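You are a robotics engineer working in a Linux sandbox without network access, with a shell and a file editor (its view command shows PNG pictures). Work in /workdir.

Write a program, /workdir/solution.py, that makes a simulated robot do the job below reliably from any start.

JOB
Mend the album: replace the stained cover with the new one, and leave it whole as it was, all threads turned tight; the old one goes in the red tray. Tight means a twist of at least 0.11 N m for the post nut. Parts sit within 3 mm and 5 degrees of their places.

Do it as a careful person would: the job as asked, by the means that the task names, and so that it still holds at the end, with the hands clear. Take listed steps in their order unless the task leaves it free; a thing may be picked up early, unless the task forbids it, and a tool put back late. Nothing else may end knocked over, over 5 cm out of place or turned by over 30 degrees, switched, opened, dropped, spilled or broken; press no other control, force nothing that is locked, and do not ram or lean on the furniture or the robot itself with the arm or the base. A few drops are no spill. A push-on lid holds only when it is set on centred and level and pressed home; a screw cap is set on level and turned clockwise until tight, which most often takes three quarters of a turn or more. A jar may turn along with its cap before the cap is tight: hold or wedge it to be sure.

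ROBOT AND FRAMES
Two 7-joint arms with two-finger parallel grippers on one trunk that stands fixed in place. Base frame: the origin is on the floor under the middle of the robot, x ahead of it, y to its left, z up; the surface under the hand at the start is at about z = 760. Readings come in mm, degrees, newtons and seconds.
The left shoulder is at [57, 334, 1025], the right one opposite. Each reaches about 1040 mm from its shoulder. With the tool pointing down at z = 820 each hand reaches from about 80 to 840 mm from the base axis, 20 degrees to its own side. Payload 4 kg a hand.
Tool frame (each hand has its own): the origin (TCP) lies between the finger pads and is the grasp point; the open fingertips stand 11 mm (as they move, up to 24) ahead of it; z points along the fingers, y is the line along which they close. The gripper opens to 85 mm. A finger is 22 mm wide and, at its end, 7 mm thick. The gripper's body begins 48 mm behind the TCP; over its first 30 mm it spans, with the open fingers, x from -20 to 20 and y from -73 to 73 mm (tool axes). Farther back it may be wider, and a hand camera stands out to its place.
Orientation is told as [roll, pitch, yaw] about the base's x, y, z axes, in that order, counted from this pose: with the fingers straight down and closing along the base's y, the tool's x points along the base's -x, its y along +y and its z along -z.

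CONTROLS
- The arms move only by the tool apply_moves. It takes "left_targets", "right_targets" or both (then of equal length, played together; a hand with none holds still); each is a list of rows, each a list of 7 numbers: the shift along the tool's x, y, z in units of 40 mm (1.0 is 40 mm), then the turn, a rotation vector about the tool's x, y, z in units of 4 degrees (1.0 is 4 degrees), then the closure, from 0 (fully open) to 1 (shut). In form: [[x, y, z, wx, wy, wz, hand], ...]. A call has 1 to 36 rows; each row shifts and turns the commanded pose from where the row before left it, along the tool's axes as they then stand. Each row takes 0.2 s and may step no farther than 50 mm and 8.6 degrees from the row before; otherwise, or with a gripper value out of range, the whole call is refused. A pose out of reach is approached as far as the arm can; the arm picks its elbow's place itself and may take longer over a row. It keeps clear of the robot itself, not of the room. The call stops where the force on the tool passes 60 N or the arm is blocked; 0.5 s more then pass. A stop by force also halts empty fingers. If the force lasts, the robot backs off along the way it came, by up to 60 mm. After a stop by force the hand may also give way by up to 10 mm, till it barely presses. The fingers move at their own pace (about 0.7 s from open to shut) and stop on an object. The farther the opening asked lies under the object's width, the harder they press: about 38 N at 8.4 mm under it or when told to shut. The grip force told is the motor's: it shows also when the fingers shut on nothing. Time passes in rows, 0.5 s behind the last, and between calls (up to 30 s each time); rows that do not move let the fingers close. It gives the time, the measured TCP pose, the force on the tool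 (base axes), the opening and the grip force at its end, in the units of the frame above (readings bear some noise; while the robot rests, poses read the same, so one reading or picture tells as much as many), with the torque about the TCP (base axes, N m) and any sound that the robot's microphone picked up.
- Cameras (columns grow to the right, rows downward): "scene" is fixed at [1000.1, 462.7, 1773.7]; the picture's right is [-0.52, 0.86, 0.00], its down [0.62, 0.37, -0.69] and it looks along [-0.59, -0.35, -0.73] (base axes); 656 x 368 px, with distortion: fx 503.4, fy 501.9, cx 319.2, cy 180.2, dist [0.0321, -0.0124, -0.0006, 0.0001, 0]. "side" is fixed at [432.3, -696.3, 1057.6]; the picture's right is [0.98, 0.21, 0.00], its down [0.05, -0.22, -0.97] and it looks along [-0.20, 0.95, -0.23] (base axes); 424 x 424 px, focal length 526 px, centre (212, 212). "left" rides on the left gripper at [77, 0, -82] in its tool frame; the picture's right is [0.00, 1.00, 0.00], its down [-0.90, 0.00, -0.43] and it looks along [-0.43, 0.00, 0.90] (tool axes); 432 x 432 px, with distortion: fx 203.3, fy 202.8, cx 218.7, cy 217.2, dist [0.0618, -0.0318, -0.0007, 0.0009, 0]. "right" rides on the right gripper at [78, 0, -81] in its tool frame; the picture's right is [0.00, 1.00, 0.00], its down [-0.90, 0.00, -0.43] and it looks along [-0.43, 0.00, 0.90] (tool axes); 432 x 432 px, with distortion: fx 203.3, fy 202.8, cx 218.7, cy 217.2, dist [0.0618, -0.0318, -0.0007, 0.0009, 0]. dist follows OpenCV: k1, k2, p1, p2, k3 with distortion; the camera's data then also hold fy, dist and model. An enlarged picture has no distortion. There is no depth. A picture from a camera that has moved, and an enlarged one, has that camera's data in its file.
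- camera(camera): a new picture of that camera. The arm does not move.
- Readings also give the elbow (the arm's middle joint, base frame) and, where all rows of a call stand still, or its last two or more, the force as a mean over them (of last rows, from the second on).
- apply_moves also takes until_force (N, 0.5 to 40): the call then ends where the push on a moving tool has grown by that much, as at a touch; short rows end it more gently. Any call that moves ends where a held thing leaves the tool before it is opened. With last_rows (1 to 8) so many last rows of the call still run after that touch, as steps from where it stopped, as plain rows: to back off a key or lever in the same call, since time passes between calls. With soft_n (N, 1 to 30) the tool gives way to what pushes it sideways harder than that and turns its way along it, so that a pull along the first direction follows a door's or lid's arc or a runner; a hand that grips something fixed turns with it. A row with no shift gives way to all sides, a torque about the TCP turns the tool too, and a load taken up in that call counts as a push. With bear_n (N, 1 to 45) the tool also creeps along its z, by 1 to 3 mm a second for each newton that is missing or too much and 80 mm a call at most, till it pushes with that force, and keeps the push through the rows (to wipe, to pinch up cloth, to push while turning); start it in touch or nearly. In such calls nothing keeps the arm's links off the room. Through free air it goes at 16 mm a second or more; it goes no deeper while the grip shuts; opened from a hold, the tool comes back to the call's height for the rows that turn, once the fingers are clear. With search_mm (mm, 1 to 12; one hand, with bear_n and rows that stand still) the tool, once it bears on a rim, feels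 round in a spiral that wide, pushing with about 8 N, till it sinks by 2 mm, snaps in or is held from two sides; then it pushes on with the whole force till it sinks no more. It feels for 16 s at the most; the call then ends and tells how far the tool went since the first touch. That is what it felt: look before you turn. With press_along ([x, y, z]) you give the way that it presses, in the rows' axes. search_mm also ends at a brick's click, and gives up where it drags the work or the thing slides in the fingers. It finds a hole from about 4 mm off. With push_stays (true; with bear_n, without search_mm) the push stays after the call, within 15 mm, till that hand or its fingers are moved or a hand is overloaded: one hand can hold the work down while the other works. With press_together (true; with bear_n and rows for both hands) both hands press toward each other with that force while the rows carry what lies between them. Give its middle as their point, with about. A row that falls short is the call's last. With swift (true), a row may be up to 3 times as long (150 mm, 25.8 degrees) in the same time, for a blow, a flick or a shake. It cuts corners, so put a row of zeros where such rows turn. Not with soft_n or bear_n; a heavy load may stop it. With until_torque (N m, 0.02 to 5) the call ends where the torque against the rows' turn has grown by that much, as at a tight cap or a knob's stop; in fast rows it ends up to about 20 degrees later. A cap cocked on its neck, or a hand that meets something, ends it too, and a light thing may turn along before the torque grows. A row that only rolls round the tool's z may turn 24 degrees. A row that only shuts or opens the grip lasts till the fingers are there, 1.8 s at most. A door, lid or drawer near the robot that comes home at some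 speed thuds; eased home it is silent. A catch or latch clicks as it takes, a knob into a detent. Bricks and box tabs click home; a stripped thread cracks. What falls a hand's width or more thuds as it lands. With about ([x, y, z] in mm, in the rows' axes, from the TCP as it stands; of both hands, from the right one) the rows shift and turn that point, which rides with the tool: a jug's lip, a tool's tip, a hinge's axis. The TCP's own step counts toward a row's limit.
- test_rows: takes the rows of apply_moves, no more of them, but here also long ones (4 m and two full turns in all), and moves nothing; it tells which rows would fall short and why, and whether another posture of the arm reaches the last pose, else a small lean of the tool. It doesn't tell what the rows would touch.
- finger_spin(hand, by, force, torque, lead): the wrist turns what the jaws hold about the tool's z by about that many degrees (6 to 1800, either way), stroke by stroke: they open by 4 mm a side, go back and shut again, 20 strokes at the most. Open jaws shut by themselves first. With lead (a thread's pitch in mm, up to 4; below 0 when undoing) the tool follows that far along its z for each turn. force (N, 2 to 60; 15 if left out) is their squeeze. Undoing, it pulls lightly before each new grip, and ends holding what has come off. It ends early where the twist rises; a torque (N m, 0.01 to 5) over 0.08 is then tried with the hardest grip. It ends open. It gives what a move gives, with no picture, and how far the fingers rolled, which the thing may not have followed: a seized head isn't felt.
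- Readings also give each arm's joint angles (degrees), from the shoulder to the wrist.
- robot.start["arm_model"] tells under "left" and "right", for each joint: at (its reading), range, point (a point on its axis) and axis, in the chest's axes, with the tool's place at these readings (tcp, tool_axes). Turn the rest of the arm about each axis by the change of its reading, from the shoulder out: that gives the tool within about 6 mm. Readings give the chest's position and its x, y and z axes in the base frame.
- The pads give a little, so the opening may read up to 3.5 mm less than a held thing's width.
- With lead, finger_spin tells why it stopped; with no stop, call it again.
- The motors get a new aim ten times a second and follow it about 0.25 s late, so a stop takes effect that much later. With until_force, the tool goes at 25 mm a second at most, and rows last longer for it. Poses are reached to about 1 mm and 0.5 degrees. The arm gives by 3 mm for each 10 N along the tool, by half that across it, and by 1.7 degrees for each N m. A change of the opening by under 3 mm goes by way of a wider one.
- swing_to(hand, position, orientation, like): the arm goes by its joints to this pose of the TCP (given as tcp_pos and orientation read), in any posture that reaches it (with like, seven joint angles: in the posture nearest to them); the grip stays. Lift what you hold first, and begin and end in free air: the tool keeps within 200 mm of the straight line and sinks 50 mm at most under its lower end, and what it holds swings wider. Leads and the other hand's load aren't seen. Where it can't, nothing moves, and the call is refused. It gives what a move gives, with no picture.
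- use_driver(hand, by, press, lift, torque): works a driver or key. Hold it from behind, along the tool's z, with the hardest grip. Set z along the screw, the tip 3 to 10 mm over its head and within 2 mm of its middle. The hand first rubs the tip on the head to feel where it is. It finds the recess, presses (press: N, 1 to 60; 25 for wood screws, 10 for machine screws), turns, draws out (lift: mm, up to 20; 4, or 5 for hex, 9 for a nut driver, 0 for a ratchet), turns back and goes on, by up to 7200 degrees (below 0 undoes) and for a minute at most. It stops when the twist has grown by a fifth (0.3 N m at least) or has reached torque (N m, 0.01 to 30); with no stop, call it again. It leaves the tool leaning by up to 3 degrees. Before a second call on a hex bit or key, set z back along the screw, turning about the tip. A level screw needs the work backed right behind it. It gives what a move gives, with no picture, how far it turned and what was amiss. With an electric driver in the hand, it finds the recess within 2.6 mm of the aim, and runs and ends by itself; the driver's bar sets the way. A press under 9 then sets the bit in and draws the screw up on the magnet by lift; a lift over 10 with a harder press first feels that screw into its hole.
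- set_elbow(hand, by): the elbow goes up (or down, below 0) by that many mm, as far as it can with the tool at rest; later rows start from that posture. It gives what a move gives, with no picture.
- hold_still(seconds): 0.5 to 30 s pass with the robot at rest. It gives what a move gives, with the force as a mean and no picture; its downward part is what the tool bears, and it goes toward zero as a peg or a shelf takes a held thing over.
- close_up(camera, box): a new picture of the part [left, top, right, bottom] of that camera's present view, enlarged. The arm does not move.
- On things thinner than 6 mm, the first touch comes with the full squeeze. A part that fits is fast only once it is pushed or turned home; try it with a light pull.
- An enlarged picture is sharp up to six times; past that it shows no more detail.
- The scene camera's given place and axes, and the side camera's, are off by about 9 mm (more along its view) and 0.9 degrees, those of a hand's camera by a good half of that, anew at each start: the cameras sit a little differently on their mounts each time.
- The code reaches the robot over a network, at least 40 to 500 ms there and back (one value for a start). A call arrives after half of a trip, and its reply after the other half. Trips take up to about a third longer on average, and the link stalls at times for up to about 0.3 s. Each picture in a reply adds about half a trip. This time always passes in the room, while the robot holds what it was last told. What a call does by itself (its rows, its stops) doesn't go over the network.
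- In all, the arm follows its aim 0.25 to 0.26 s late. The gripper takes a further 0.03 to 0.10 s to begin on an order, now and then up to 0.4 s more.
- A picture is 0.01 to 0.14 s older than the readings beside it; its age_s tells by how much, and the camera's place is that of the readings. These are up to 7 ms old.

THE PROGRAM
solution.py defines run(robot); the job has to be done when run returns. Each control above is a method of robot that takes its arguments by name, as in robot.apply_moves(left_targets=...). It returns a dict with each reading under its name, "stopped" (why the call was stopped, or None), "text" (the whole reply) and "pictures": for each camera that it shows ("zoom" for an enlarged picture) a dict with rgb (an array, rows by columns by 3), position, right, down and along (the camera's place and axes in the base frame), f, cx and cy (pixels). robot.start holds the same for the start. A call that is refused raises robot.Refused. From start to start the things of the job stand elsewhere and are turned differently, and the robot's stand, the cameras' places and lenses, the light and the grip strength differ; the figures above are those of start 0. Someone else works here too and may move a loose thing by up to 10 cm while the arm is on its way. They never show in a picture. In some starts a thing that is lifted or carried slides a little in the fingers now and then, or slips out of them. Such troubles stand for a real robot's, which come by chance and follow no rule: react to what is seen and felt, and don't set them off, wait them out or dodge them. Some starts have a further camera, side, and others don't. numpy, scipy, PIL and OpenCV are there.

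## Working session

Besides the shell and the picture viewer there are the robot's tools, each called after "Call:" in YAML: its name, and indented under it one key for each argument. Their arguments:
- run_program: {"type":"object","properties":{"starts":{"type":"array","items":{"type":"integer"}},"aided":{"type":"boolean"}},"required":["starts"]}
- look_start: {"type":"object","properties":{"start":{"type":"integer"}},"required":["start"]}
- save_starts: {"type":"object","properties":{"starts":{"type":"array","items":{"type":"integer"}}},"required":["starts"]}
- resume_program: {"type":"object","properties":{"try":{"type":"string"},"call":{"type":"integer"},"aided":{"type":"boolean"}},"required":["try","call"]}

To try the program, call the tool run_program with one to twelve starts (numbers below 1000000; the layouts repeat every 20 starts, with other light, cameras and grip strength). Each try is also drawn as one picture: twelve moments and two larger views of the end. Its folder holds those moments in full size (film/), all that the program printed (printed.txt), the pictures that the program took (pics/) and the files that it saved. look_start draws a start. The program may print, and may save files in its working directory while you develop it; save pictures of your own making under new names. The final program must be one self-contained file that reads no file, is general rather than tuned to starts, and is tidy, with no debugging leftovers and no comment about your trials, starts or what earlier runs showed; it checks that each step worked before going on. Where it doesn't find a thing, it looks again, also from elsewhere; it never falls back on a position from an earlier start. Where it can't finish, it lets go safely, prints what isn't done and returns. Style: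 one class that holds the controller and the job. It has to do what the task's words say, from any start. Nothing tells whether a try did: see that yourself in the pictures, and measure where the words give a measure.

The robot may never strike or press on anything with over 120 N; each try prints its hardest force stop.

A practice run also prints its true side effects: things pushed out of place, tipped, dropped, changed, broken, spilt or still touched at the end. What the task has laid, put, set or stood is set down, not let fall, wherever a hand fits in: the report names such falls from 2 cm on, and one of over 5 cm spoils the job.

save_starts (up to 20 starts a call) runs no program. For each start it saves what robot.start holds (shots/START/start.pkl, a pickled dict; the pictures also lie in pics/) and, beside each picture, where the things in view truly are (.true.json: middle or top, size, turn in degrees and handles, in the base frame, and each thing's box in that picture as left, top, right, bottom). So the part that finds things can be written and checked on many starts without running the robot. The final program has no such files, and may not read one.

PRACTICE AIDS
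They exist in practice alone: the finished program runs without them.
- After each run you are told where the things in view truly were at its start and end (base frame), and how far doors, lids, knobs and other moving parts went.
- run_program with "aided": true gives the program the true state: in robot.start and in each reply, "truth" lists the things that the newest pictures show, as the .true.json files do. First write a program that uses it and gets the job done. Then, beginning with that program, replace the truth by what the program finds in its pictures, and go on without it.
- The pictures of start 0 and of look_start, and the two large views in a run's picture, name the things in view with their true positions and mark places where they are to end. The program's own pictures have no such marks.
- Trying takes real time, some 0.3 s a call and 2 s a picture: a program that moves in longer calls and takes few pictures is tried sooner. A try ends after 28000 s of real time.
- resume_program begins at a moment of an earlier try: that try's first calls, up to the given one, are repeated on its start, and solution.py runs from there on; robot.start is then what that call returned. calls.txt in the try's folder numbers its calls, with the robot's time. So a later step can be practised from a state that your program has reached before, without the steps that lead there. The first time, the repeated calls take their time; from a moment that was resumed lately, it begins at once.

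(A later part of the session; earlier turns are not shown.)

```bash
cd /workdir && sed -n 1,470p job.py
```

```text
TABLE_GUESS = 760.0
SHOULDER, REACH = np.array([57.0, 334.0]), 700.0
OUTLOOKS = [(450, 50), (420, 230), (420, -130), (560, 100), (330, 20)]
STROKE_CW, STROKE_CCW = -20.0, 268.0   # the yaws between which the wrist turns a nut
STROKE_RISE = 0.8                      # how far such a stroke moves the nut along its post
TIGHT = 0.14                           # N m, with a margin over the twist that the job asks for
TOPPLED = 30.0                         # the lean from which a nut has to be righted
PROPPED = 22.0                         # the lean from which a part is too steep to drag by friction
NUT_MIDDLE = np.array([0.0, 0.0, 8.0])
BEHIND_BAR = np.array([0.0, -26.0, 3.0])
LEVEL = np.array([1, 1, 1, 0, 0, 1])   # takes the lean out of a place
# Where each hand waits (x, y, yaw), and the joint angles that put its elbow outward there.
STANCES = {"left": ((450, 150, 0), [-10, 25, -50, 80, 20, 85, 135]),
           "right": ((340, -520, -90), [-60, 5, -30, 95, 3, 80, 120])}
WRIST_BEND, WRIST_ROLL = 5, 6          # among the joint angles
TRIES = 10
COVERS = ("stained cover", "new cover")
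SEATS = {"album": frame(), "stained cover": frame(z=PAGES_TOP), "new cover": frame(z=PAGES_TOP),
         "strip": frame(z=BAR_TOP), "near nut": frame(-POST_X, 0, STRIP_TOP), "far nut": frame(POST_X, 0, STRIP_TOP)}
IN_TRAY = frame(0, 35, TRAY_FLOOR)
GRIPPER_BODY = fill([(-20, 20, -55, 55, 35, 80), (-37, 54, -37, 37, 83, 97), (-92, -62, -22, 22, 80, 98),
                     (-45, 45, -45, 45, 140, 150)], 20)
LINE_OF_SIGHT = np.linspace((-14, 0, -8), (-38, 0, 28), 7)   # from what lies between the fingers toward the camera


def hand_points(opening):
    """Points, in the hand's frame, that fill the two fingers, the gripper's body and the line of sight."""
    fingers = [[x, side * (opening / 2 + share * (7 if height < 7 else 10.5 + 0.43 * height)), height - TIP]
               for x, side, share, height in grid(np.linspace(-11, 11, 5), (-1, 1), np.linspace(0, 1, 5),
                                                  (0, 7, 14, 21, 28, 35, 45))]
    return np.vstack([fingers, GRIPPER_BODY, LINE_OF_SIGHT])


def kept_above(hand, floor):
    """A pose of the hand, raised if need be so that the fingertips' corners stay above a height."""
    return moved(hand, z=max(0, floor - to_base(hand, grid((-11, 11), (0,), (-TIP,)))[:, Z].min()))


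def sideways_yaws(point):
    """Yaws at which the arm can lean the hand either way over a point."""
    outward = np.degrees(np.arctan2(*(point[:2] - SHOULDER)[::-1]))
    return [outward + side + turn for turn in (0, 20, -20) for side in (90, 270)]


def toppled(name, pose):
    return PARTS[name] is NUT and lean(pose) > TOPPLED


def grasps(name, pose):
    """Poses of the hand in which it can hold a part, the better ones first."""
    part = PARTS[name]
    if not toppled(name, pose):
        return [pose @ frame(yaw=turn) @ frame(offset, 0, part.hold) for offset in part.offsets for turn in part.turns]
    middle, floor = to_base(pose, NUT_MIDDLE), to_base(pose, NUT.edges[:, :3])[:, Z].min()
    if lean(pose) < 180 - TOPPLED:
        ways = [(0, np.degrees(np.arctan2(-pose[Y, Z], -pose[X, Z])), offset) for offset in part.offsets]
    else:
        ways = [(-40, yaw, 5) for yaw in sideways_yaws(middle)]
        ways += [(0, heading(pose) + turn, offset) for turn, offset in grid(part.turns, part.offsets)]
    return [kept_above(frame(*middle, pitch=pitch, yaw=yaw) @ frame(offset, 0, TIP - 4), floor + 1.2)
            for pitch, yaw, offset in ways]


class AlbumMender:
    """The controller and the job. A step that goes wrong raises RuntimeError and is tried afresh."""

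    def __init__(self, robot):
        self.robot = robot
        self.table = TABLE_GUESS
        self.poses = {}              # where each part was last known to be
        self.unsure = set()          # the parts that may lie otherwise by now
        self.fallen = set()          # the parts that have slipped out of the fingers
        self.top = "stained cover"   # the layer by which the album is recognised
        self.album_home = None       # where the album lay at first
        self.load = None             # the part in the fingers, ...
        self.in_hand = None          # ... its pose there ...
        self.home = None             # ... and where it can be set down
        self.closure = 0.0
        self.read(robot.start)
        self.mount = np.eye(4)       # how the camera truly sits, against what it reports
        self.lens = make_view(robot.start["pictures"]["left"], self.mount, self.hand, 0, None)
        self.eye = np.linalg.inv(self.hand) @ self.lens.camera

    # ----- moving -----

    def read(self, reply):
        self.reply = reply
        self.hand = frame(*reply["left_tcp_pos"], *reply["left_orientation"])
        self.aim = place_of(self.hand, 170 - reply["left_joint angles"][WRIST_ROLL])
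        if self.load:
            self.poses[self.load] = self.hand @ self.in_hand

    def rows_to(self, place, step=30.0):
        """Rows from the aim to a place, which becomes the aim."""
        change = place - self.aim
        count = int(np.ceil(max(np.linalg.norm(change[:3]) / step, abs(change[3:]).sum() / 8.2, 1e-9)))
        rows = []
        for _ in range(count):
            move = np.linalg.inv(frame(*self.aim)) @ frame(*(self.aim + change / count))
            self.aim = self.aim + change / count
            turn = Rotation.from_matrix(move[:3, :3]).as_rotvec(degrees=True)
            rows.append([*(FLIP @ move[:3, 3] / 40), *(FLIP @ turn / 4), self.closure])
        return rows

    def rows_by(self, shift, step=30.0):
        return self.rows_to(self.aim + [*shift, 0, 0, 0], step)

    def rows_up(self, by, step=30.0):
        return self.rows_by((0, 0, by), step)

    def rows_easing(self):
        """Rows that take back what the arm has given under its push."""
        return self.rows_up(np.clip(0.35 * self.reply["left_contact_force"][Z], 0, 4))

    def rows_opening(self, opening):
        """A row that moves the fingers to an opening; 0 is the full grip."""
        self.closure = float(np.clip(0.99 - opening / 88.5, 0, 1)) if opening else 1.0
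        return self.pause(1)

    def rows_twisting(self, yaw, rate=24.0):
        """Rows that roll the hand about its own axis to a yaw, by rate degrees each."""
        turn, self.aim[YAW] = yaw - self.aim[YAW], yaw
        count = int(abs(turn) / rate) + 1
        return [[0, 0, 0, 0, 0, -turn / count / 4, self.closure]] * count

    def pause(self, count):
        return [[0, 0, 0, 0, 0, 0, self.closure]] * count

    def play(self, rows, **options):
        """Play rows; tell whether they ended at a touch or twist that the options were set for."""
        for first in range(0, len(rows), 36):
            self.read(self.robot.apply_moves(left_targets=np.array(rows[first:first + 36]).tolist(), **options))
            stopped = self.reply["stopped"]
            if self.load and ("left the tool" in str(stopped)
                              or self.reply["left_opening"] < PARTS[self.load].width - 6):
                name, self.load = self.load, None
                self.unsure.add(name)
                self.fallen.add(name)
                raise RuntimeError(f"the {name} slipped out of the fingers")
            if stopped and ("until_force" in options or "until_torque" in options):
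                return True
            if stopped:
                raise RuntimeError(stopped)
        return False

    def swing(self, hand):
        """Bring an arm into its stance, the hand high over the table."""
        (x, y, yaw), joints = STANCES[hand]
        self.read(self.robot.swing_to(hand=hand, position=[x, y, self.table + 320], orientation=[0, 0, yaw],
                                      like=joints))

    def set_opening(self, opening):
        self.play(self.rows_opening(opening))

    def safe_height(self):
        """The TCP's height at which the hand and its load pass over everything."""
        if not self.load:
            tops = [to_base(pose, corners_of(PARTS[name]))[:, Z].max() for name, pose in self.poses.items()]
            return max([self.table + 60, *tops]) + TIP + 16
        return self.table + POST_TOP + 10 - to_base(self.in_hand, corners_of(PARTS[self.load]))[:, Z].min()

    def rise(self, step=15.0):
        self.play(self.rows_up(max(self.safe_height() - self.aim[Z], 0), step) + self.pause(1))

    def fly(self, place):
        """Go to a place with the hand level and high enough; tell whether the arm got there unbent."""
        rise = self.safe_height() - self.aim[Z]
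        self.play((self.rows_up(rise, 15) if rise > 1 else []) + self.rows_to(self.aim * LEVEL)
                  + self.rows_to(place * LEVEL) + self.rows_to(place) + self.pause(1))
        return abs(self.aim - place).max() < 12 and self.reply["left_joint angles"][WRIST_BEND] > 0

    def feel_way(self, target):
        """Go to a pose, from a fresh stance if the arm is cramped; tell whether nothing was in the way."""
        place, safe = place_of(target, 135), self.safe_height()
        above = place.copy()
        above[Z] = max(place[Z], safe)
        if not self.fly(above):
            self.play(self.rows_up(max(self.table + 250 - self.aim[Z], 0)))
            self.swing("left")
            self.fly(above)
        if place[Z] > safe - 1:
            return True
        self.settle(frame(*above), 1.2)
        return not self.play(self.rows_to(place, 5) + self.pause(1), until_force=4)

    def travel(self, target):
        if not self.feel_way(target):
            raise RuntimeError("something is in the hand's way")

    def settle(self, target, tolerance):
        """Correct the hand's pose until the fingertips are within tolerance of their aim."""
        for bound in np.linspace(tolerance, tolerance + 0.4, 10):
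            error = place_of(target, self.aim[YAW]) - self.aim
            miss = to_base(target, [0, 0, -TIP]) - to_base(self.hand, [0, 0, -TIP])
            if np.linalg.norm(miss[:2]) < bound and abs(miss[Z]) < 0.8 and abs(error[3:]).max() < 0.4:
                return
            error[3:] *= abs(error[3:]) > 0.25
            self.play(self.rows_to(self.aim + error * (0.7 if np.linalg.norm(miss) < 1.5 else 1)) + self.pause(2))
        if np.linalg.norm(miss) > 2:
            raise RuntimeError("the hand does not reach its place")

    def feel_down(self, depth, slow, down=(0, 0, -1)):
        """Go straight down, the last part slowly; tell whether that ended at a touch."""
        fast = self.rows_by(np.multiply(down, depth - slow), 5) if depth > slow else []
        return self.play(fast + self.rows_by(np.multiply(down, min(depth, slow)), 2), until_force=2.5)

    def release(self, name):
        """Open the fingers just clear of a part and lift them off it."""
        self.load = None
        self.play(self.rows_easing() + self.rows_opening(PARTS[name].width + 8))
        self.rise()

    # ----- seeing -----

    def look(self, points=None):
        """A view from where the hand is, enlarged to hold the points."""
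        size = len(self.lens.rgb)
        side, corner = size, np.zeros(2)
        if points is not None:
            self.lens.camera = self.hand @ self.eye @ self.mount
            pixels = project(self.lens, points).clip(0, size)
            side = int(np.clip(np.ptp(pixels, axis=0).max() + 24, size / 6, size))
            corner = np.clip((pixels.min(0) + pixels.max(0) - side) / 2, 0, size - side)
        left, top = corner.astype(int).tolist()
        picture = self.robot.close_up(camera="left", box=[left, top, left + side, top + side])["pictures"]["zoom"]
        hand = camera_of(picture) @ np.linalg.inv(self.eye)
        load = (self.in_hand, PARTS[self.load]) if self.load else None
        return make_view(picture, self.mount, hand, self.reply["left_opening"], load)

    def look_at(self, name, pose):
        return self.look(to_base(pose, corners_of(PARTS[name])))

    def stand_over(self, point, yaw, height=0.0, aside=0.0):
        """Bring the camera above a point, the TCP at a height over the table or else at the safe one."""
        z = max(self.table + height, self.safe_height())
        ahead = -self.eye[X, 3] - 0.2 * (z + self.eye[Z, 3] - point[Z])
        offset = to_base(frame(*point, yaw=yaw), [ahead, aside, 0])[:2] - SHOULDER
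        offset *= min(1, np.sqrt(REACH ** 2 - (z - self.table) ** 2) / np.linalg.norm(offset))
        self.travel(frame(*(SHOULDER + offset), z, yaw=yaw))

    def views_round(self, point, size, height=0.0):
        """Views from four sides of all that lies within size of a point."""
        views = []
        if not self.load:
            self.set_opening(85)
        for yaw, aside in grid((0, 180) if self.aim[YAW] < 90 else (180, 0), (-60, 60)):
            self.stand_over(point, yaw, height, aside)
            views.append(self.look(point + to_base(frame(yaw=yaw), grid((-size, size), (-size, size), (0,)))))
        return views

    def survey(self, x, y):
        """A view of the table from high up."""
        if not self.load:
            self.set_opening(85)
        self.travel(frame(x, y, self.table + 320))
        return self.look()

    def recognise(self, name):
        """Whether a picture from here shows the part about where it should be; if so, note its pose."""
        part = PARTS[name]
        pose, agreed = fit([self.look_at(name, self.poses[name])], part.edges, self.poses[name], part.doubt)
        if agreed > 0.62:
            self.poses[name] = pose
        return agreed > 0.62

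    def apart_from_others(self, name, pose):
        """Whether a pose is not that of another part of the same shape."""
        return all(apart(pose, known) > 15 or abs(pose[Z, 3] - known[Z, 3]) > 10
                   for other, known in self.poses.items()
                   if other != name and PARTS[other].boxes == PARTS[name].boxes)

    def sightings(self, name):
        """Rough poses of a part, from one outlook after another."""
        for x, y in OUTLOOKS:
            poses = rough_poses([self.survey(x, y)], PARTS[name], (x, y), 330, [self.table + 10])
            yield from [pose for pose in poses if np.linalg.norm(pose[:2, 3] - SHOULDER) < REACH + 60
                        and self.apart_from_others(name, pose)][:2]

    def fit_nut(self, name, spot):
        """The best fit of a nut in enlarged views, allowing for what the other parts hide of it."""
        views = self.views_round(to_base(spot, NUT_MIDDLE), 15)
        for view in views:
            view.screens = [(pose, box) for other, pose in self.poses.items() if other != name
                            for box in PARTS[other].boxes]
        return fit_postures(views, NUT, facing(spot, heading(self.poses["album"])), self.table)

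    def candidates(self, name, guess):
        """Poses that a part may have near a guess, each with how well close views bear it out."""
        part = PARTS[name]
        centre = np.r_[to_base(guess, middle_of(part))[:2], self.table + 10]
        views = self.views_round(centre, 90 + part.boxes[0][1] / 2, 150)
        heights = self.table + np.arange(0, 48 if len(part.postures) > 1 else 1, 6)
        spots = rough_poses(views, part, guess[:3, 3], 110, heights)
        for spot in [spot for spot in spots if self.apart_from_others(name, spot)][:5 if part is NUT else 3]:
            yield self.fit_nut(name, spot) if part is NUT else fit_postures(views, part, spot, self.table)
        if name == "strip":
            for spot in rough_poses(views, STRIP_ON_EDGE, guess[:3, 3], 110, heights)[:2]:
                pose, agreed = fit_postures(views, STRIP_ON_EDGE, spot, self.table)
                yield pose @ ON_EDGE, agreed - 0.1 - 0.01 * abs(place_of(pose)[ROLL])
        if name in COVERS:
            for spot in rough_poses(views, COVER_FOOT, guess[:3, 3], 110, [self.table])[:2]:
                yield fit_propped(views, part, spot)

    def examine(self, name, guess):
        """Whether the part is found near a guess, however it lies; if so, note its pose."""
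        part, pose, best = PARTS[name], None, 0.7
        for fitted, agreed in self.candidates(name, guess):
            if agreed > best and self.apart_from_others(name, fitted):
                pose, best = fitted, agreed
            if best > 0.8:
                break
        if pose is None:
            return False
        if part is NUT and lean(pose) < 0.1 and pose[Z, 3] < self.table + 1.2:
            pose[Z, 3] = self.table
        if part.period == 180 and abs(wrap(heading(pose) - heading(self.poses.get(name, frame())))) > 90:
            pose = pose @ frame(yaw=180)
        self.poses[name] = pose
        self.unsure.discard(name)
        return True

    def find(self, name):
        """Look for a part where it should be, then round about there, then all over the table."""
        part, last = PARTS[name], self.poses.get(name)
        if last is not None and name not in self.unsure:
            middle = to_base(last, middle_of(part))
            if name == "tray":   # from beside it, so that a cover in the hand does not hide it
                self.stand_over(middle, heading(last) + 180, 150, -110)
            else:
                self.stand_over(middle, self.aim[YAW] if part is NUT else heading(last))
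            if self.recognise(name):
                return
            print(f"The {name} is not where it was; looking for it.")
        guesses = itertools.chain([] if last is None else [last], self.sightings(name))
        if not any(self.examine(name, guess) for guess in guesses):
            raise LookupError(f"the {name} is nowhere to be seen")

    def on_album(self, name):
        """Whether the part was last seen with the posts through it."""
        holes_at = [[0, 0, 0]] if PARTS[name] is NUT else [[-POST_X, 0, 0], [POST_X, 0, 0]]
        off = to_local(self.poses["album"] @ SEATS[name], to_base(self.poses[name], holes_at)) - holes_at
        return bool(np.all(abs(off - [0, 0, 3]) < [5, 5, 5]) and lean(self.poses[name]) < 12)

    def move_album(self, pose):
        """Note a new pose of the album, and with it of the strip and nuts that ride on it."""
        album = frame(*pose[:2, 3], self.table, yaw=heading(pose))
        for name in ("strip", "near nut", "far nut"):
            if name not in self.poses:
                self.poses[name] = album @ SEATS[name]
            elif self.on_album(name):
                self.poses[name] = album @ np.linalg.inv(self.poses["album"]) @ self.poses[name]
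        self.poses["album"], self.poses[self.top] = album, album @ SEATS[self.top]

    def find_album(self):
        album = self.poses["album"]
        self.find(self.top)
        seen, self.poses["album"] = self.poses[self.top], album
        self.move_album(seen)

    def sight_posts(self, pose, offsets, foot):
        """The exact pose of posts at these offsets from a pose on the table, showing from foot up."""
        edges = np.vstack([post(x, foot) for x in offsets])
        spreads = (1.5, 1.5, 0, 0, 0, 1.5 if len(offsets) > 1 else 0)
        pose, agreed = fit([self.look(to_base(pose, edges[:, :3]))], edges, pose, spreads)
        if agreed < 0.5:
            raise RuntimeError("the posts do not show where they should be")
        return pose

    def sight_load(self):
        """See how the load lies in the fingers."""
        part = PARTS[self.load]
        view = self.look_at(self.load, self.poses[self.load])
        view.load = None
        for spreads in (part.play, np.add(part.play, (5, 2, 4, 5, 8, 3))):
            pose, agreed = fit([view], part.edges, self.poses[self.load], spreads)
            if agreed > 0.65:
                self.poses[self.load], self.in_hand = pose, np.linalg.inv(view.hand) @ pose
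                return
        raise RuntimeError(f"the {self.load} lies askew in the fingers")

    def front_edge(self):
        """How near the robot the table is known to reach."""
        return min(to_base(self.poses[name], corners_of(PARTS[name]))[:, X].min()
                   for name in ("album", "tray", "cover rest") if name in self.poses)

    def free_spots(self, name):
        """Poses on bare table near the album with room for a part and the fingers, the best first."""
        grain, half = 4.0, 18
        points = sheet(self.front_edge(), 760, -400, 560, self.table, grain)
        from_album = abs(to_local(self.poses["album"], points) - middle_of(PARTS["album"]))
        bare = colours_at(self.survey(*OUTLOOKS[0]), points)["bare"] * np.any(from_album[..., :2] > (90, 70), axis=-1)
        room = cv2.distanceTransform(np.pad(bare, 1).astype(np.uint8), cv2.DIST_L2, 5)[1:-1, 1:-1] * grain
        room[np.linalg.norm(points[..., :2] - SHOULDER, axis=-1) > REACH + 10] = 0
        way = np.linalg.norm(points - self.poses["album"][:3, 3], axis=-1)
        length, width, _ = corners_of(PARTS[name]).max(0)
        yaws, scores = range(-30, 150, 15), []
        for yaw in yaws:
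            u, v, _ = np.moveaxis(abs(to_local(frame(yaw=yaw), sheet(-half, half, -half, half, 0, 1) * grain)), -1, 0)
            shape = ((u <= length) & (v <= width) | (u <= 12) & (v <= width + 20)).astype(np.uint8)
            margin = cv2.erode(room, shape, borderType=cv2.BORDER_CONSTANT, borderValue=0)
            scores.append(np.where(margin > 0, np.minimum(margin, 18) - 0.04 * way, -np.inf))
        scores, spots = np.array(scores), []
        while scores.max() > -np.inf and len(spots) < 25:
            turn, *best = np.unravel_index(scores.argmax(), scores.shape)
            spots.append(frame(*points[tuple(best)], yaw=yaws[turn]))
            scores[:, np.linalg.norm(points - spots[-1][:3, 3], axis=-1) < 25] = -np.inf
        if not spots:
            raise RuntimeError(f"there is no free place for the {name}")
        return spots

    # ----- picking and placing -----

    def clearance(self, points, *names):
        """How far (4 at most) points stay to the side of all parts but these; less if they enter the table."""
        gap = min(4.0, 5.5 + 3 * (points[:, Z].min() - self.table))
        for other, pose in self.poses.items():
            x, y, z = to_local(pose, points).T
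            for x0, x1, y0, y1, _, top in PARTS[other].boxes if other not in names else []:
                gap = np.max([x0 - x, x - x1, y0 - y, y - y1], axis=0)[z < top - 0.5].min(initial=gap)
        return gap

    def roomiest(self, name, hands, opening):
        """The first of these poses of the hand that has the most clearance, and that clearance."""
        points = hand_points(opening)
        return max(((hand, self.clearance(to_base(hand, points), name)) for hand in hands), key=lambda pair: pair[1])

    def best_grasp(self, name, pose):
        return self.roomiest(name, grasps(name, pose), PARTS[name].width + 8)

    def approach(self, name, hand, gap=4.0):
        """Lower the fingers to a gap on each side of a part, after a last look; tell whether they got there."""
        grasp, height = np.linalg.inv(self.poses[name]) @ hand, hand[Z, 3]
        self.set_opening(PARTS[name].width + 2 * gap)
        if not self.feel_way(hand @ frame(z=18)):
            return False
        if not toppled(name, self.poses[name]) and not self.recognise(name):
            raise RuntimeError(f"the {name} is no longer under the hand")
        hand = self.poses[name] @ grasp
        hand[Z, 3] = min(hand[Z, 3], height)   # too deep ends at a touch, too shallow loses the part
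        self.settle(hand @ frame(z=15), 0.8)
        self.feel_down(to_local(hand, self.aim[:3])[Z], 8, -hand[:3, Z])
        return to_local(hand, self.aim[:3])[Z] < 2.5

    def grip(self, name):
        """Shut the fingers on a part, which squares it up between them."""
        self.set_opening(0)
        if abs(self.reply["left_opening"] - PARTS[name].width) > 2.5:
            raise RuntimeError(f"the fingers have not caught the {name}")
        self.home, self.in_hand = self.poses[name].copy(), np.linalg.inv(self.hand) @ self.poses[name]
        if not toppled(name, self.home):
            self.in_hand = frame(self.in_hand[X, 3], 0, self.in_hand[Z, 3])

    def lift(self, name):
        """Take the gripped part as the load and raise it slowly, as it may be on the posts."""
        self.load, self.poses[name] = name, self.hand @ self.in_hand
        if name == self.top:
            self.top = "album"
        self.rise(7)

    def pick(self, name):
        """Lift a loose part; first right it if it lies wrong, and pull it clear if it is hemmed in."""
        for least in np.linspace(10, 55, TRIES):   # each slide is to be longer than the last
            hand, room = self.best_grasp(name, self.poses[name])
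            spots = self.free_spots(name) if toppled(name, self.poses[name]) else None
            aside = self.way_aside(name) if name == "strip" and room < 0 else None
            if aside is not None:
                print(f"The {name} is hemmed in; sliding the album aside.")
                self.slide_album(aside)
```

```bash
cd /workdir && sed -n 470,936p job.py
```

```text
                self.slide_album(aside)
            elif name == "strip" and lean(self.poses[name]) > (PROPPED if room < -1 else 65):
                self.knock_over(name, least)
            elif room < -1 or not self.approach(name, hand, 4.0 if room > 2 else 2.2):
                if name in COVERS and place_of(self.poses[name])[ROLL] < -PROPPED:
                    self.draw_down(name)
                else:
                    self.pull_clear(name, least)
            elif spots:
                self.turn_over(name, spots)
            else:
                self.grip(name)
                self.lift(name)
                return
            self.unsure.add(name)
            self.find(name)
        raise LookupError(f"no hold is found on the {name}")

    def way_aside(self, name):
        """The slide of the album that widens a narrow gap in which a part lies; None if there is none."""
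        album = self.poses["album"] @ frame(*middle_of(PARTS["album"])[:2])
        x, y, z = to_local(album, to_base(self.poses[name], middle_of(PARTS[name])))
        ignored = [name] + [other for other in SEATS if self.on_album(other)]
        lane = to_base(album, grid(x + np.arange(-60, 61, 8), np.sign(y) * np.arange(60, 121, 8), (4,)))
        in_gap = abs(x) < 110 and 50 < abs(y) < 95 and z < PAGES_TOP and self.clearance(lane, *ignored) < 0
        if not in_gap or self.best_grasp(self.top, self.poses[self.top])[1] < 0:
            return None
        body = to_base(self.poses["album"], fill(PARTS["album"].boxes, 8))
        shifts = [-length * np.sign(y) * album[:3, Y] for length in (45, 35, 25, 15)]
        return next((shift for shift in shifts if self.clearance(body + shift, *ignored) > 2), None)

    def slide_album(self, shift):
        """Take the album by its cover's bar and slide it over the table."""
        self.find_album()
        if not self.approach(self.top, self.best_grasp(self.top, self.poses[self.top])[0]):
            raise RuntimeError("the fingers do not get down beside the album's bar")
        self.grip(self.top)
        self.play(self.rows_by(shift, 4) + self.pause(2), until_force=12)
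        self.move_album(self.hand @ self.in_hand)
        self.release(self.top)
        self.find_album()

    def way_out(self, name, least):
        """The slide, of some least length, that gives the fingers the most room at a part with the least hindrance."""
        pose, options = self.poses[name], []
        body = to_base(pose, fill(PARTS[name].boxes, 8))
        if not toppled(name, pose):   # once off what it leans on, it lies level
            pose = frame(*pose[:2, 3], body[:, Z].min(), yaw=heading(pose))
        body[:, Z] = np.maximum(body[:, Z], body[:, Z].min() + 3)
        for turn in heading(self.poses["album"]) + np.arange(0, 360, 15):
            cost = 0.0
            for length in range(10, 141, 10):
                shift = to_base(frame(yaw=turn), [length, 0, 0])
                end = body.mean(0) + shift
                cost += 0.1 + 0.5 * max(0, -self.clearance(body + shift, name))
                cost += 0.3 * (max(0, self.front_edge() + 25 - end[X])
                               + max(0, np.linalg.norm(end[:2] - SHOULDER) - REACH))
                if length >= least:
                    room = self.best_grasp(name, moved(pose, *shift))[1]
                    options.append((room - cost, shift * (length + 6) / length))
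                    if room >= 4 or cost > 10:
                        break
        return max(options, key=lambda option: option[0])[1]

    def sliding_hand(self, name, shift):
        """The pose of the hand, its fingertips on a part, that has the most room at first and along a slide."""
        part, pose, points = PARTS[name], self.poses[name], hand_points(0)
        top = to_base(pose, middle_of(part)) + (0, 0, 3)
        if part is NUT:
            top = np.r_[to_base(pose, NUT_MIDDLE)[:2], to_base(pose, NUT.edges[:, :3])[:, Z].max()]
        hands = [frame(*top, yaw=heading(self.poses["album"]) + turn) @ frame(offset, 0, TIP)
                 for offset, turn in grid((0, 3, -3, 6, -6, 9, -9), range(0, 360, 15))]
        rooms = np.array([[self.clearance(to_base(hand, points) + share * shift, name)
                           for share in np.linspace(0, 1, 5)] for hand in hands])
        return hands[np.argmax(20 * np.minimum(rooms[:, 0], 1.5) + rooms.mean(1))]

    def pull_clear(self, name, least):
        """Slide a part, under the fingertips, away from what keeps the fingers from it."""
        if self.on_album(name):
            raise RuntimeError(f"the fingers do not get down beside the {name}")
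        print(f"No room at the {name}; pulling it clear.")
        self.rise()
        pose, shift = self.poses[name], self.way_out(name, least)
        hand = self.sliding_hand(name, shift)
        rolls = TOPPLED < lean(pose) < 180 - TOPPLED and PARTS[name] is NUT and abs(hand[:3, Y] @ pose[:3, Z]) < 0.75
        self.set_opening(12 if rolls else 0)   # a nut that could roll away is wedged between the tips
        self.travel(moved(hand, z=30))
        self.settle(moved(hand, z=30), 0.8)
        self.feel_down(40, 25)
        if self.aim[Z] < hand[Z, 3] + 7.5:   # any higher, the tips are on something else
            self.play(self.pause(3) + self.rows_by(shift, 4), bear_n=5)
        self.rise()

    def draw_down(self, name):
        """Hook a propped-up cover's bar with the shut fingertips and draw it outward, so that the cover sinks."""
        print(f"The {name} is propped up; drawing it down.")
        pose = self.poses[name]
        roll, yaw = max(place_of(pose)[ROLL], -50), heading(pose)
        hand = frame(*to_base(pose, BEHIND_BAR), roll=roll, yaw=yaw) @ frame(z=TIP)
        self.set_opening(0)
        self.travel(hand @ frame(z=12))
        self.feel_down(16, 16, -hand[:3, Z])
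        self.play(self.rows_by(7 * pose[:3, Y], 2) + self.rows_by(25 * frame(yaw=yaw)[:3, Y], 2), until_force=10)
        self.rise()

    def knock_over(self, name, least):
        """Push the strip off its edge or its prop with the shut fingertips, toward the side with more room."""
        print(f"The {name} is tipped up; laying it flat.")
        part, pose = PARTS[name], self.poses[name]
        middle = facing(pose @ frame(*middle_of(part)), heading(pose))
        beside = to_local(middle, to_base(pose, corners_of(part)))[:, Y].max() + 10
        lying = fill(part.boxes, 8) - (0, 12, 6)
        side = max((middle, middle @ frame(yaw=180)), key=lambda way: self.clearance(to_base(way, lying), name))
        hand, room = self.roomiest(name, [side @ frame(offset, beside, TIP + 3) for offset in ALONG_SPINE], 0)
        if room < 0:
            self.pull_clear(name, least)
            return
        self.set_opening(0)
        self.travel(hand)
        self.settle(hand, 1.0)
        self.play(self.rows_by(-15 * side[:3, Y], 2) + self.pause(2), until_force=10)
        self.rise()

    def turn_over(self, name, spots):
        """Lift a toppled nut and set it down with the hand leaning so as to turn it toward upright."""
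        print(f"The {name} has toppled; turning it over.")
        self.grip(name)
        pitch = min(55.0, abs(np.degrees(np.arctan2(self.in_hand[X, Z], self.in_hand[Z, Z]))))
        from_middle = frame(*-to_base(self.in_hand, NUT_MIDDLE))
        hands = [kept_above(frame(*spot[:2, 3], self.table + 11, pitch=pitch, yaw=yaw) @ from_middle, self.table)
                 for spot in spots for yaw in sideways_yaws(spot[:3, 3])]
        self.home = self.roomiest(name, hands, NUT.width + 8)[0] @ self.in_hand
        self.lift(name)
        self.set_down()

    def set_down(self):
        """Lay the load at its home."""
        name = self.load
        target = self.home @ np.linalg.inv(self.in_hand)
        above = moved(target, z=POST_TOP + 10 + self.table - to_base(self.home, corners_of(PARTS[name]))[:, Z].min())
        self.travel(above)
        self.settle(above, 1.5)
        self.feel_down(self.aim[Z] - target[Z, 3] + 8, 14)
        if self.aim[Z] > target[Z, 3] + 9:
            raise RuntimeError(f"something lies where the {name} is to go")
        self.release(name)

    def set_down_elsewhere(self):
        if self.load in COVERS or toppled(self.load, self.in_hand):
            self.feel_down(self.aim[Z] - self.table - TIP + 8, 60)
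            self.release(self.load)
        else:
            self.home = self.free_spots(self.load)[0]
            self.set_down()

    def let_go(self):
        """After trouble: set down what is held, at its home or else where it can be, and lift the hand."""
        for way in (self.set_down, self.set_down_elsewhere):
            try:
                if self.load:
                    way()
            except (RuntimeError, self.robot.Refused) as trouble:
                print(f"While setting down: {trouble}.")
        self.load = None
        if self.closure == 1:
            self.play(self.rows_easing() + self.rows_opening(self.reply["left_opening"] + 8))
        self.rise(10)

    def lower_on_posts(self, seat, tolerance):
        """Lower the load's holes over the posts, circling if it catches; tell whether it reached its seat."""
        above = frame(*seat[:2, 3], self.table + POST_TOP + 3, yaw=heading(seat))
        self.travel(moved(above, z=7) @ np.linalg.inv(self.in_hand))
        self.sight_load()
        self.settle(above @ np.linalg.inv(self.in_hand), 0.3)
        self.feel_down(self.poses[self.load][Z, 3] - seat[Z, 3] + 3, 40)
        for radius in (0.0, 1.0, 2.0):
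            circle = [to_base(frame(yaw=turn), [radius, 0, 0]) for turn in range(0, 361, 45) if radius]
            steps = np.diff([np.zeros(3), *circle, np.zeros(3)], axis=0)
            self.play([row for step in steps for row in self.rows_by(step)] + self.pause(4), bear_n=3.5)
            if -4 < self.poses[self.load][Z, 3] - seat[Z, 3] < tolerance:
                return True
        return False

    # ----- the nuts -----

    def nut_height(self, name):
        return self.poses[name][Z, 3] - self.table

    def count_stroke(self, name, rise):
        self.poses[name][Z, 3] = self.table + np.clip(self.nut_height(name) + rise, STRIP_TOP, THREAD_TOP)

    def nut_grasp(self, name, yaw):
        return moved(facing(self.poses[name], yaw), z=NUT.hold)

    def reach_nut(self, name, yaw):
        if not self.approach(name, self.nut_grasp(name, yaw)):
            raise RuntimeError(f"the fingers do not get down beside the {name}")

    def take_hold(self, name):
        """See the nut between the open fingers, centre them on it and grip it."""
        if not self.recognise(name):
            raise RuntimeError(f"the {name} is no longer between the fingers")
        self.settle(self.nut_grasp(name, self.aim[YAW]), 0.6)
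        self.grip(name)

    def wind_back(self, yaw):
        """Open the fingers, lift them clear of the strip, and roll the hand back for the next stroke."""
        self.play(self.rows_easing() + self.rows_opening(NUT.width + 8) + self.rows_up(3) + self.rows_twisting(yaw))

    def is_threaded(self):
        """Whether a light pull on the gripped nut meets the album's weight; if so, ease it back."""
        self.play(self.rows_easing() + self.rows_up(4.5, 2.5) + self.pause(6))
        threaded = self.reply["left_mean force"][Z] < -1.4
        if threaded:
            self.play(self.rows_up(-4.5, 1.5))
        return threaded

    def barely_on(self, name):
        return self.nut_height(name) > THREAD_TOP - 1.2

    def unscrew(self, name):
        """Turn a nut off its post, stroke by stroke, and lift it."""
        self.reach_nut(name, STROKE_CCW if self.barely_on(name) else STROKE_CW)
        if self.barely_on(name):   # if caught in the thread's very end, it only comes off after a turn inward
            self.take_hold(name)
            if not self.is_threaded():
                self.lift(name)
                return
            self.play(self.rows_twisting(STROKE_CW, 8.2), bear_n=7, until_torque=0.2)
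            self.count_stroke(name, -STROKE_RISE)
            self.wind_back(STROKE_CW)
        for _ in range(14):
            self.take_hold(name)
            if self.nut_height(name) < STRIP_TOP + 0.6:
                self.play(self.rows_twisting(self.aim[YAW] + 30, 6), bear_n=9)
            self.play(self.rows_twisting(STROKE_CCW))
            self.count_stroke(name, STROKE_RISE)
            if self.barely_on(name) and not self.is_threaded():
                self.lift(name)
                return
            self.wind_back(STROKE_CW)
        raise RuntimeError(f"the {name} does not come off")

    def gauge_nut(self, name):
        """Rest the held nut on the strip, to feel how low it sits in the fingers."""
        spot = facing(self.poses["album"] @ frame(0.3 * SEATS[name][X, 3], 0, STRIP_TOP), STROKE_CCW)
        self.travel(moved(spot, z=9) @ np.linalg.inv(self.in_hand))
        if not self.feel_down(13, 13):
            raise RuntimeError("the strip is not felt")
        self.play(self.pause(4), bear_n=3)
        self.in_hand = moved(self.in_hand, z=STRIP_TOP - self.nut_height(name))
        self.read(self.reply)

    def start_nut(self, name):
        """Seat the held nut on its post and turn it onto the thread; tell whether it took."""
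        self.find_album()
        spot = facing(self.poses["album"] @ frame(SEATS[name][X, 3]), STROKE_CCW)
        self.stand_over(spot[:3, 3] + [0, 0, POST_TOP], STROKE_CCW)
        seat = moved(self.sight_posts(spot, [0], STRIP_TOP), z=THREAD_TOP)
        self.gauge_nut(name)
        if not self.lower_on_posts(seat, 1.0) and not self.is_threaded():
            return False
        self.load, self.poses[name] = None, seat
        axis = (FLIP @ self.in_hand[:3, 3]).tolist()
        self.play(self.rows_twisting(STROKE_CW, 8.2), bear_n=7, until_torque=0.2, about=axis)
        if not self.is_threaded():
            self.lift(name)
            return False
        self.count_stroke(name, -STROKE_RISE)
        self.wind_back(STROKE_CCW)
        return True

    def holds_twist(self):
        """Whether two small further turns meet the twist of a tight nut."""
        twists = []
        for _ in range(2):
            self.play(self.rows_twisting(self.aim[YAW] - 4, 2.5), bear_n=9)
            twists.append(self.reply["left_torque"][Z])
        return np.mean(twists) >= TIGHT

    def tighten(self, name):
        """Turn a nut down, stroke by stroke, until it is tight; the push keeps the album from turning."""
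        for _ in range(14):
            self.take_hold(name)
            rate = 24.0 if self.nut_height(name) > STRIP_TOP + 1.8 else 8.2
            if self.play(self.rows_twisting(STROKE_CW, rate), bear_n=9, until_torque=0.22) and self.holds_twist():
                self.release(name)
                return
            self.count_stroke(name, STROKE_RISE * (self.aim[YAW] - STROKE_CCW) / (STROKE_CCW - STROKE_CW))
            self.wind_back(STROKE_CCW)
        raise RuntimeError(f"the {name} does not get tight")

    # ----- the steps of the job -----

    def touch_table(self):
        spot = self.free_spots("near nut")[0]
        self.set_opening(0)
        self.travel(moved(spot, z=140))
        if not self.feel_down(140 - TIP + 50, 62):
            raise RuntimeError("the table is not felt")
        self.play(self.pause(5), bear_n=3)
        self.table = self.hand[Z, 3] - TIP
        self.rise()

    def calibrate(self):
        """Learn how the camera sits from four views of the old cover; tell whether they agree."""
        part, pose, views = PARTS[self.top], self.poses[self.top], []
        self.set_opening(85)
        for turn, height, aside in ((0, 160, 50), (0, 120, -50), (100, 190, 0), (190, 130, 0)):
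            self.stand_over(to_base(pose, middle_of(part)), heading(pose) + turn, height, aside)
            views.append(self.look(to_base(pose, corners_of(part) * [1.2, 1.2, 1])))
        seen = [fit([view], part.edges, pose, (8, 8, 10, 1, 1, 3))[0] for view in views]
        mount = self.mount
        for _ in range(3):
            matches = [match(view, part.edges, shown, 2.5) for view, shown in zip(views, seen)]
            pose, error = solve(views, matches, pose, (20, 20, 0, 0, 0, 10), (8, 8, 8, 1, 1, 1))
            mount, seen, views = mount @ error, [pose] * len(views), [corrected(view, error) for view in views]
        agreed = min(agreement(view, part.edges, pose) for view in views)
        if agreed < 0.7 or likeness(views[0], part, pose) < part.likeness:
            return False
        self.mount = mount
        self.move_album(pose)
        return True

    def get_ready(self, name):
        """Find the album by its cover, feel the table's height, and learn how the camera sits."""
        self.swing("right")
        self.swing("left")
        for guess in self.sightings(name):
            self.poses.clear()
            self.move_album(guess)
            self.touch_table()
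            self.move_album(guess)
            if self.calibrate():
                self.album_home = self.poses["album"]
                return
        raise LookupError("the album is nowhere to be seen")

    def find_supply(self, name):
        self.find(name)
        self.poses["cover rest"] = moved(self.poses[name], z=-12)

    def take_off(self, name):
        """Take a nut or the strip off the posts and lay it on the table."""
        spot = self.free_spots(name)[0]
        self.find_album()
        self.find(name)
        if PARTS[name] is NUT and self.on_album(name):
            self.unscrew(name)
        else:
            self.pick(name)
        self.home = spot
        self.set_down()
        self.find(name)
        if self.poses[name][Z, 3] > self.table + 3 or lean(self.poses[name]) > 5:
            raise RuntimeError(f"the {name} does not lie on the table")

    def in_tray(self, name):
        x, y, z = abs(to_local(self.poses["tray"], to_base(self.poses[name], corners_of(PARTS[name])))).max(0)
        return x < 95 and y < 75 and z < TRAY_FLOOR + 14

    def discard(self, name):
        """See to it that the old cover lies in the tray."""
        self.find("tray")
        if self.top == name:
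            self.find_album()
        else:
            self.find(name)
        if name in self.fallen or not self.in_tray(name):
            self.fallen.discard(name)
            self.pick(name)
            self.home = self.poses["tray"] @ IN_TRAY
            self.find("tray")
            self.home = self.poses["tray"] @ IN_TRAY
            self.sight_load()
            self.set_down()
            self.find(name)
        if not self.in_tray(name):
            raise RuntimeError(f"the {name} does not lie in the tray")

    def put_on(self, name):
        """Lay the new cover or the strip over the posts."""
        self.find(name)
        self.pick(name)
        foot = SEATS[name][Z, 3]
        for _ in range(3):
            self.find_album()
            self.move_album(self.sight_posts(self.poses["album"], [-POST_X, POST_X], foot))
            if self.lower_on_posts(self.poses["album"] @ SEATS[name], 3.0):
                break
            self.rise(7)
        else:
            raise RuntimeError(f"the {name} does not go over the posts")
        self.release(name)
        self.find(name)
        under = frame(*self.poses[name][:2, 3], self.table, yaw=heading(self.poses[name]))
        posts = self.sight_posts(under, [-POST_X, POST_X], foot + PARTS[name].boxes[-1][-1])
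        self.top = "new cover"
        self.move_album(posts)

    def screw_on(self, name):
        """Put a nut on its post and turn it tight."""
        self.find_album()
        self.find(name)
        if self.on_album(name) and self.barely_on(name):
            self.take_off(name)
        if self.on_album(name):
            self.reach_nut(name, STROKE_CCW)
        else:
            self.pick(name)
            if not any(self.start_nut(name) for _ in range(2)):
                raise RuntimeError(f"the {name} does not take the thread")
        self.tighten(name)
        if self.nut_height(name) > STRIP_TOP + 1.5:
            self.take_off(name)
            raise RuntimeError(f"the {name} jammed before it was down")

    def check_album(self, name):
        """See to it that the album lies about where it lay, with both nuts on it."""
        self.find_album()
        back = to_base(self.album_home, middle_of(PARTS[name])) - to_base(self.poses[name], middle_of(PARTS[name]))
        if np.linalg.norm(back) > 30:
            self.slide_album(0.8 * back)
        for nut in ("near nut", "far nut"):
            self.find(nut)
            if not self.on_album(nut):
                raise RuntimeError(f"the {nut} is not on the {name}")

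    def attempt(self, step, name):
        """Try a step on a part until it works, with a fresh look at the part after each trouble."""
        tries = TRIES
        while tries > 0:
            try:
                step(name)
                return True
            except (RuntimeError, LookupError, ValueError, self.robot.Refused) as trouble:
                print(f"Trouble: {trouble}.")
                tries -= TRIES / 2 if isinstance(trouble, LookupError) else 1
                self.unsure.add(name)
                with contextlib.suppress(RuntimeError, self.robot.Refused):
                    self.let_go()
        return False

    def mend(self):
        steps = [("find", self.get_ready, "stained cover"),
                 ("find", self.find, "tray"),
                 ("find", self.find_supply, "new cover"),
                 ("take off", self.take_off, "near nut"),
                 ("take off", self.take_off, "far nut"),
                 ("take off", self.take_off, "strip"),
                 ("discard", self.discard, "stained cover"),
                 ("put on", self.put_on, "new cover"),
                 ("put on", self.put_on, "strip"),
                 ("screw on", self.screw_on, "near nut"),
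                 ("screw on", self.screw_on, "far nut"),
                 ("check", self.discard, "stained cover"),
                 ("check", self.check_album, "album")]
        while steps and self.attempt(*steps[0][1:]):
            steps.pop(0)
        with contextlib.suppress(RuntimeError, self.robot.Refused):
            self.travel(frame(*OUTLOOKS[0], self.table + 300))
        undone = "; ".join(f"{verb} the {name}" for verb, _, name in steps)
        print(f"Not done: {undone}." if undone else "The album is mended.")


def run(robot):
    AlbumMender(robot).mend()
```

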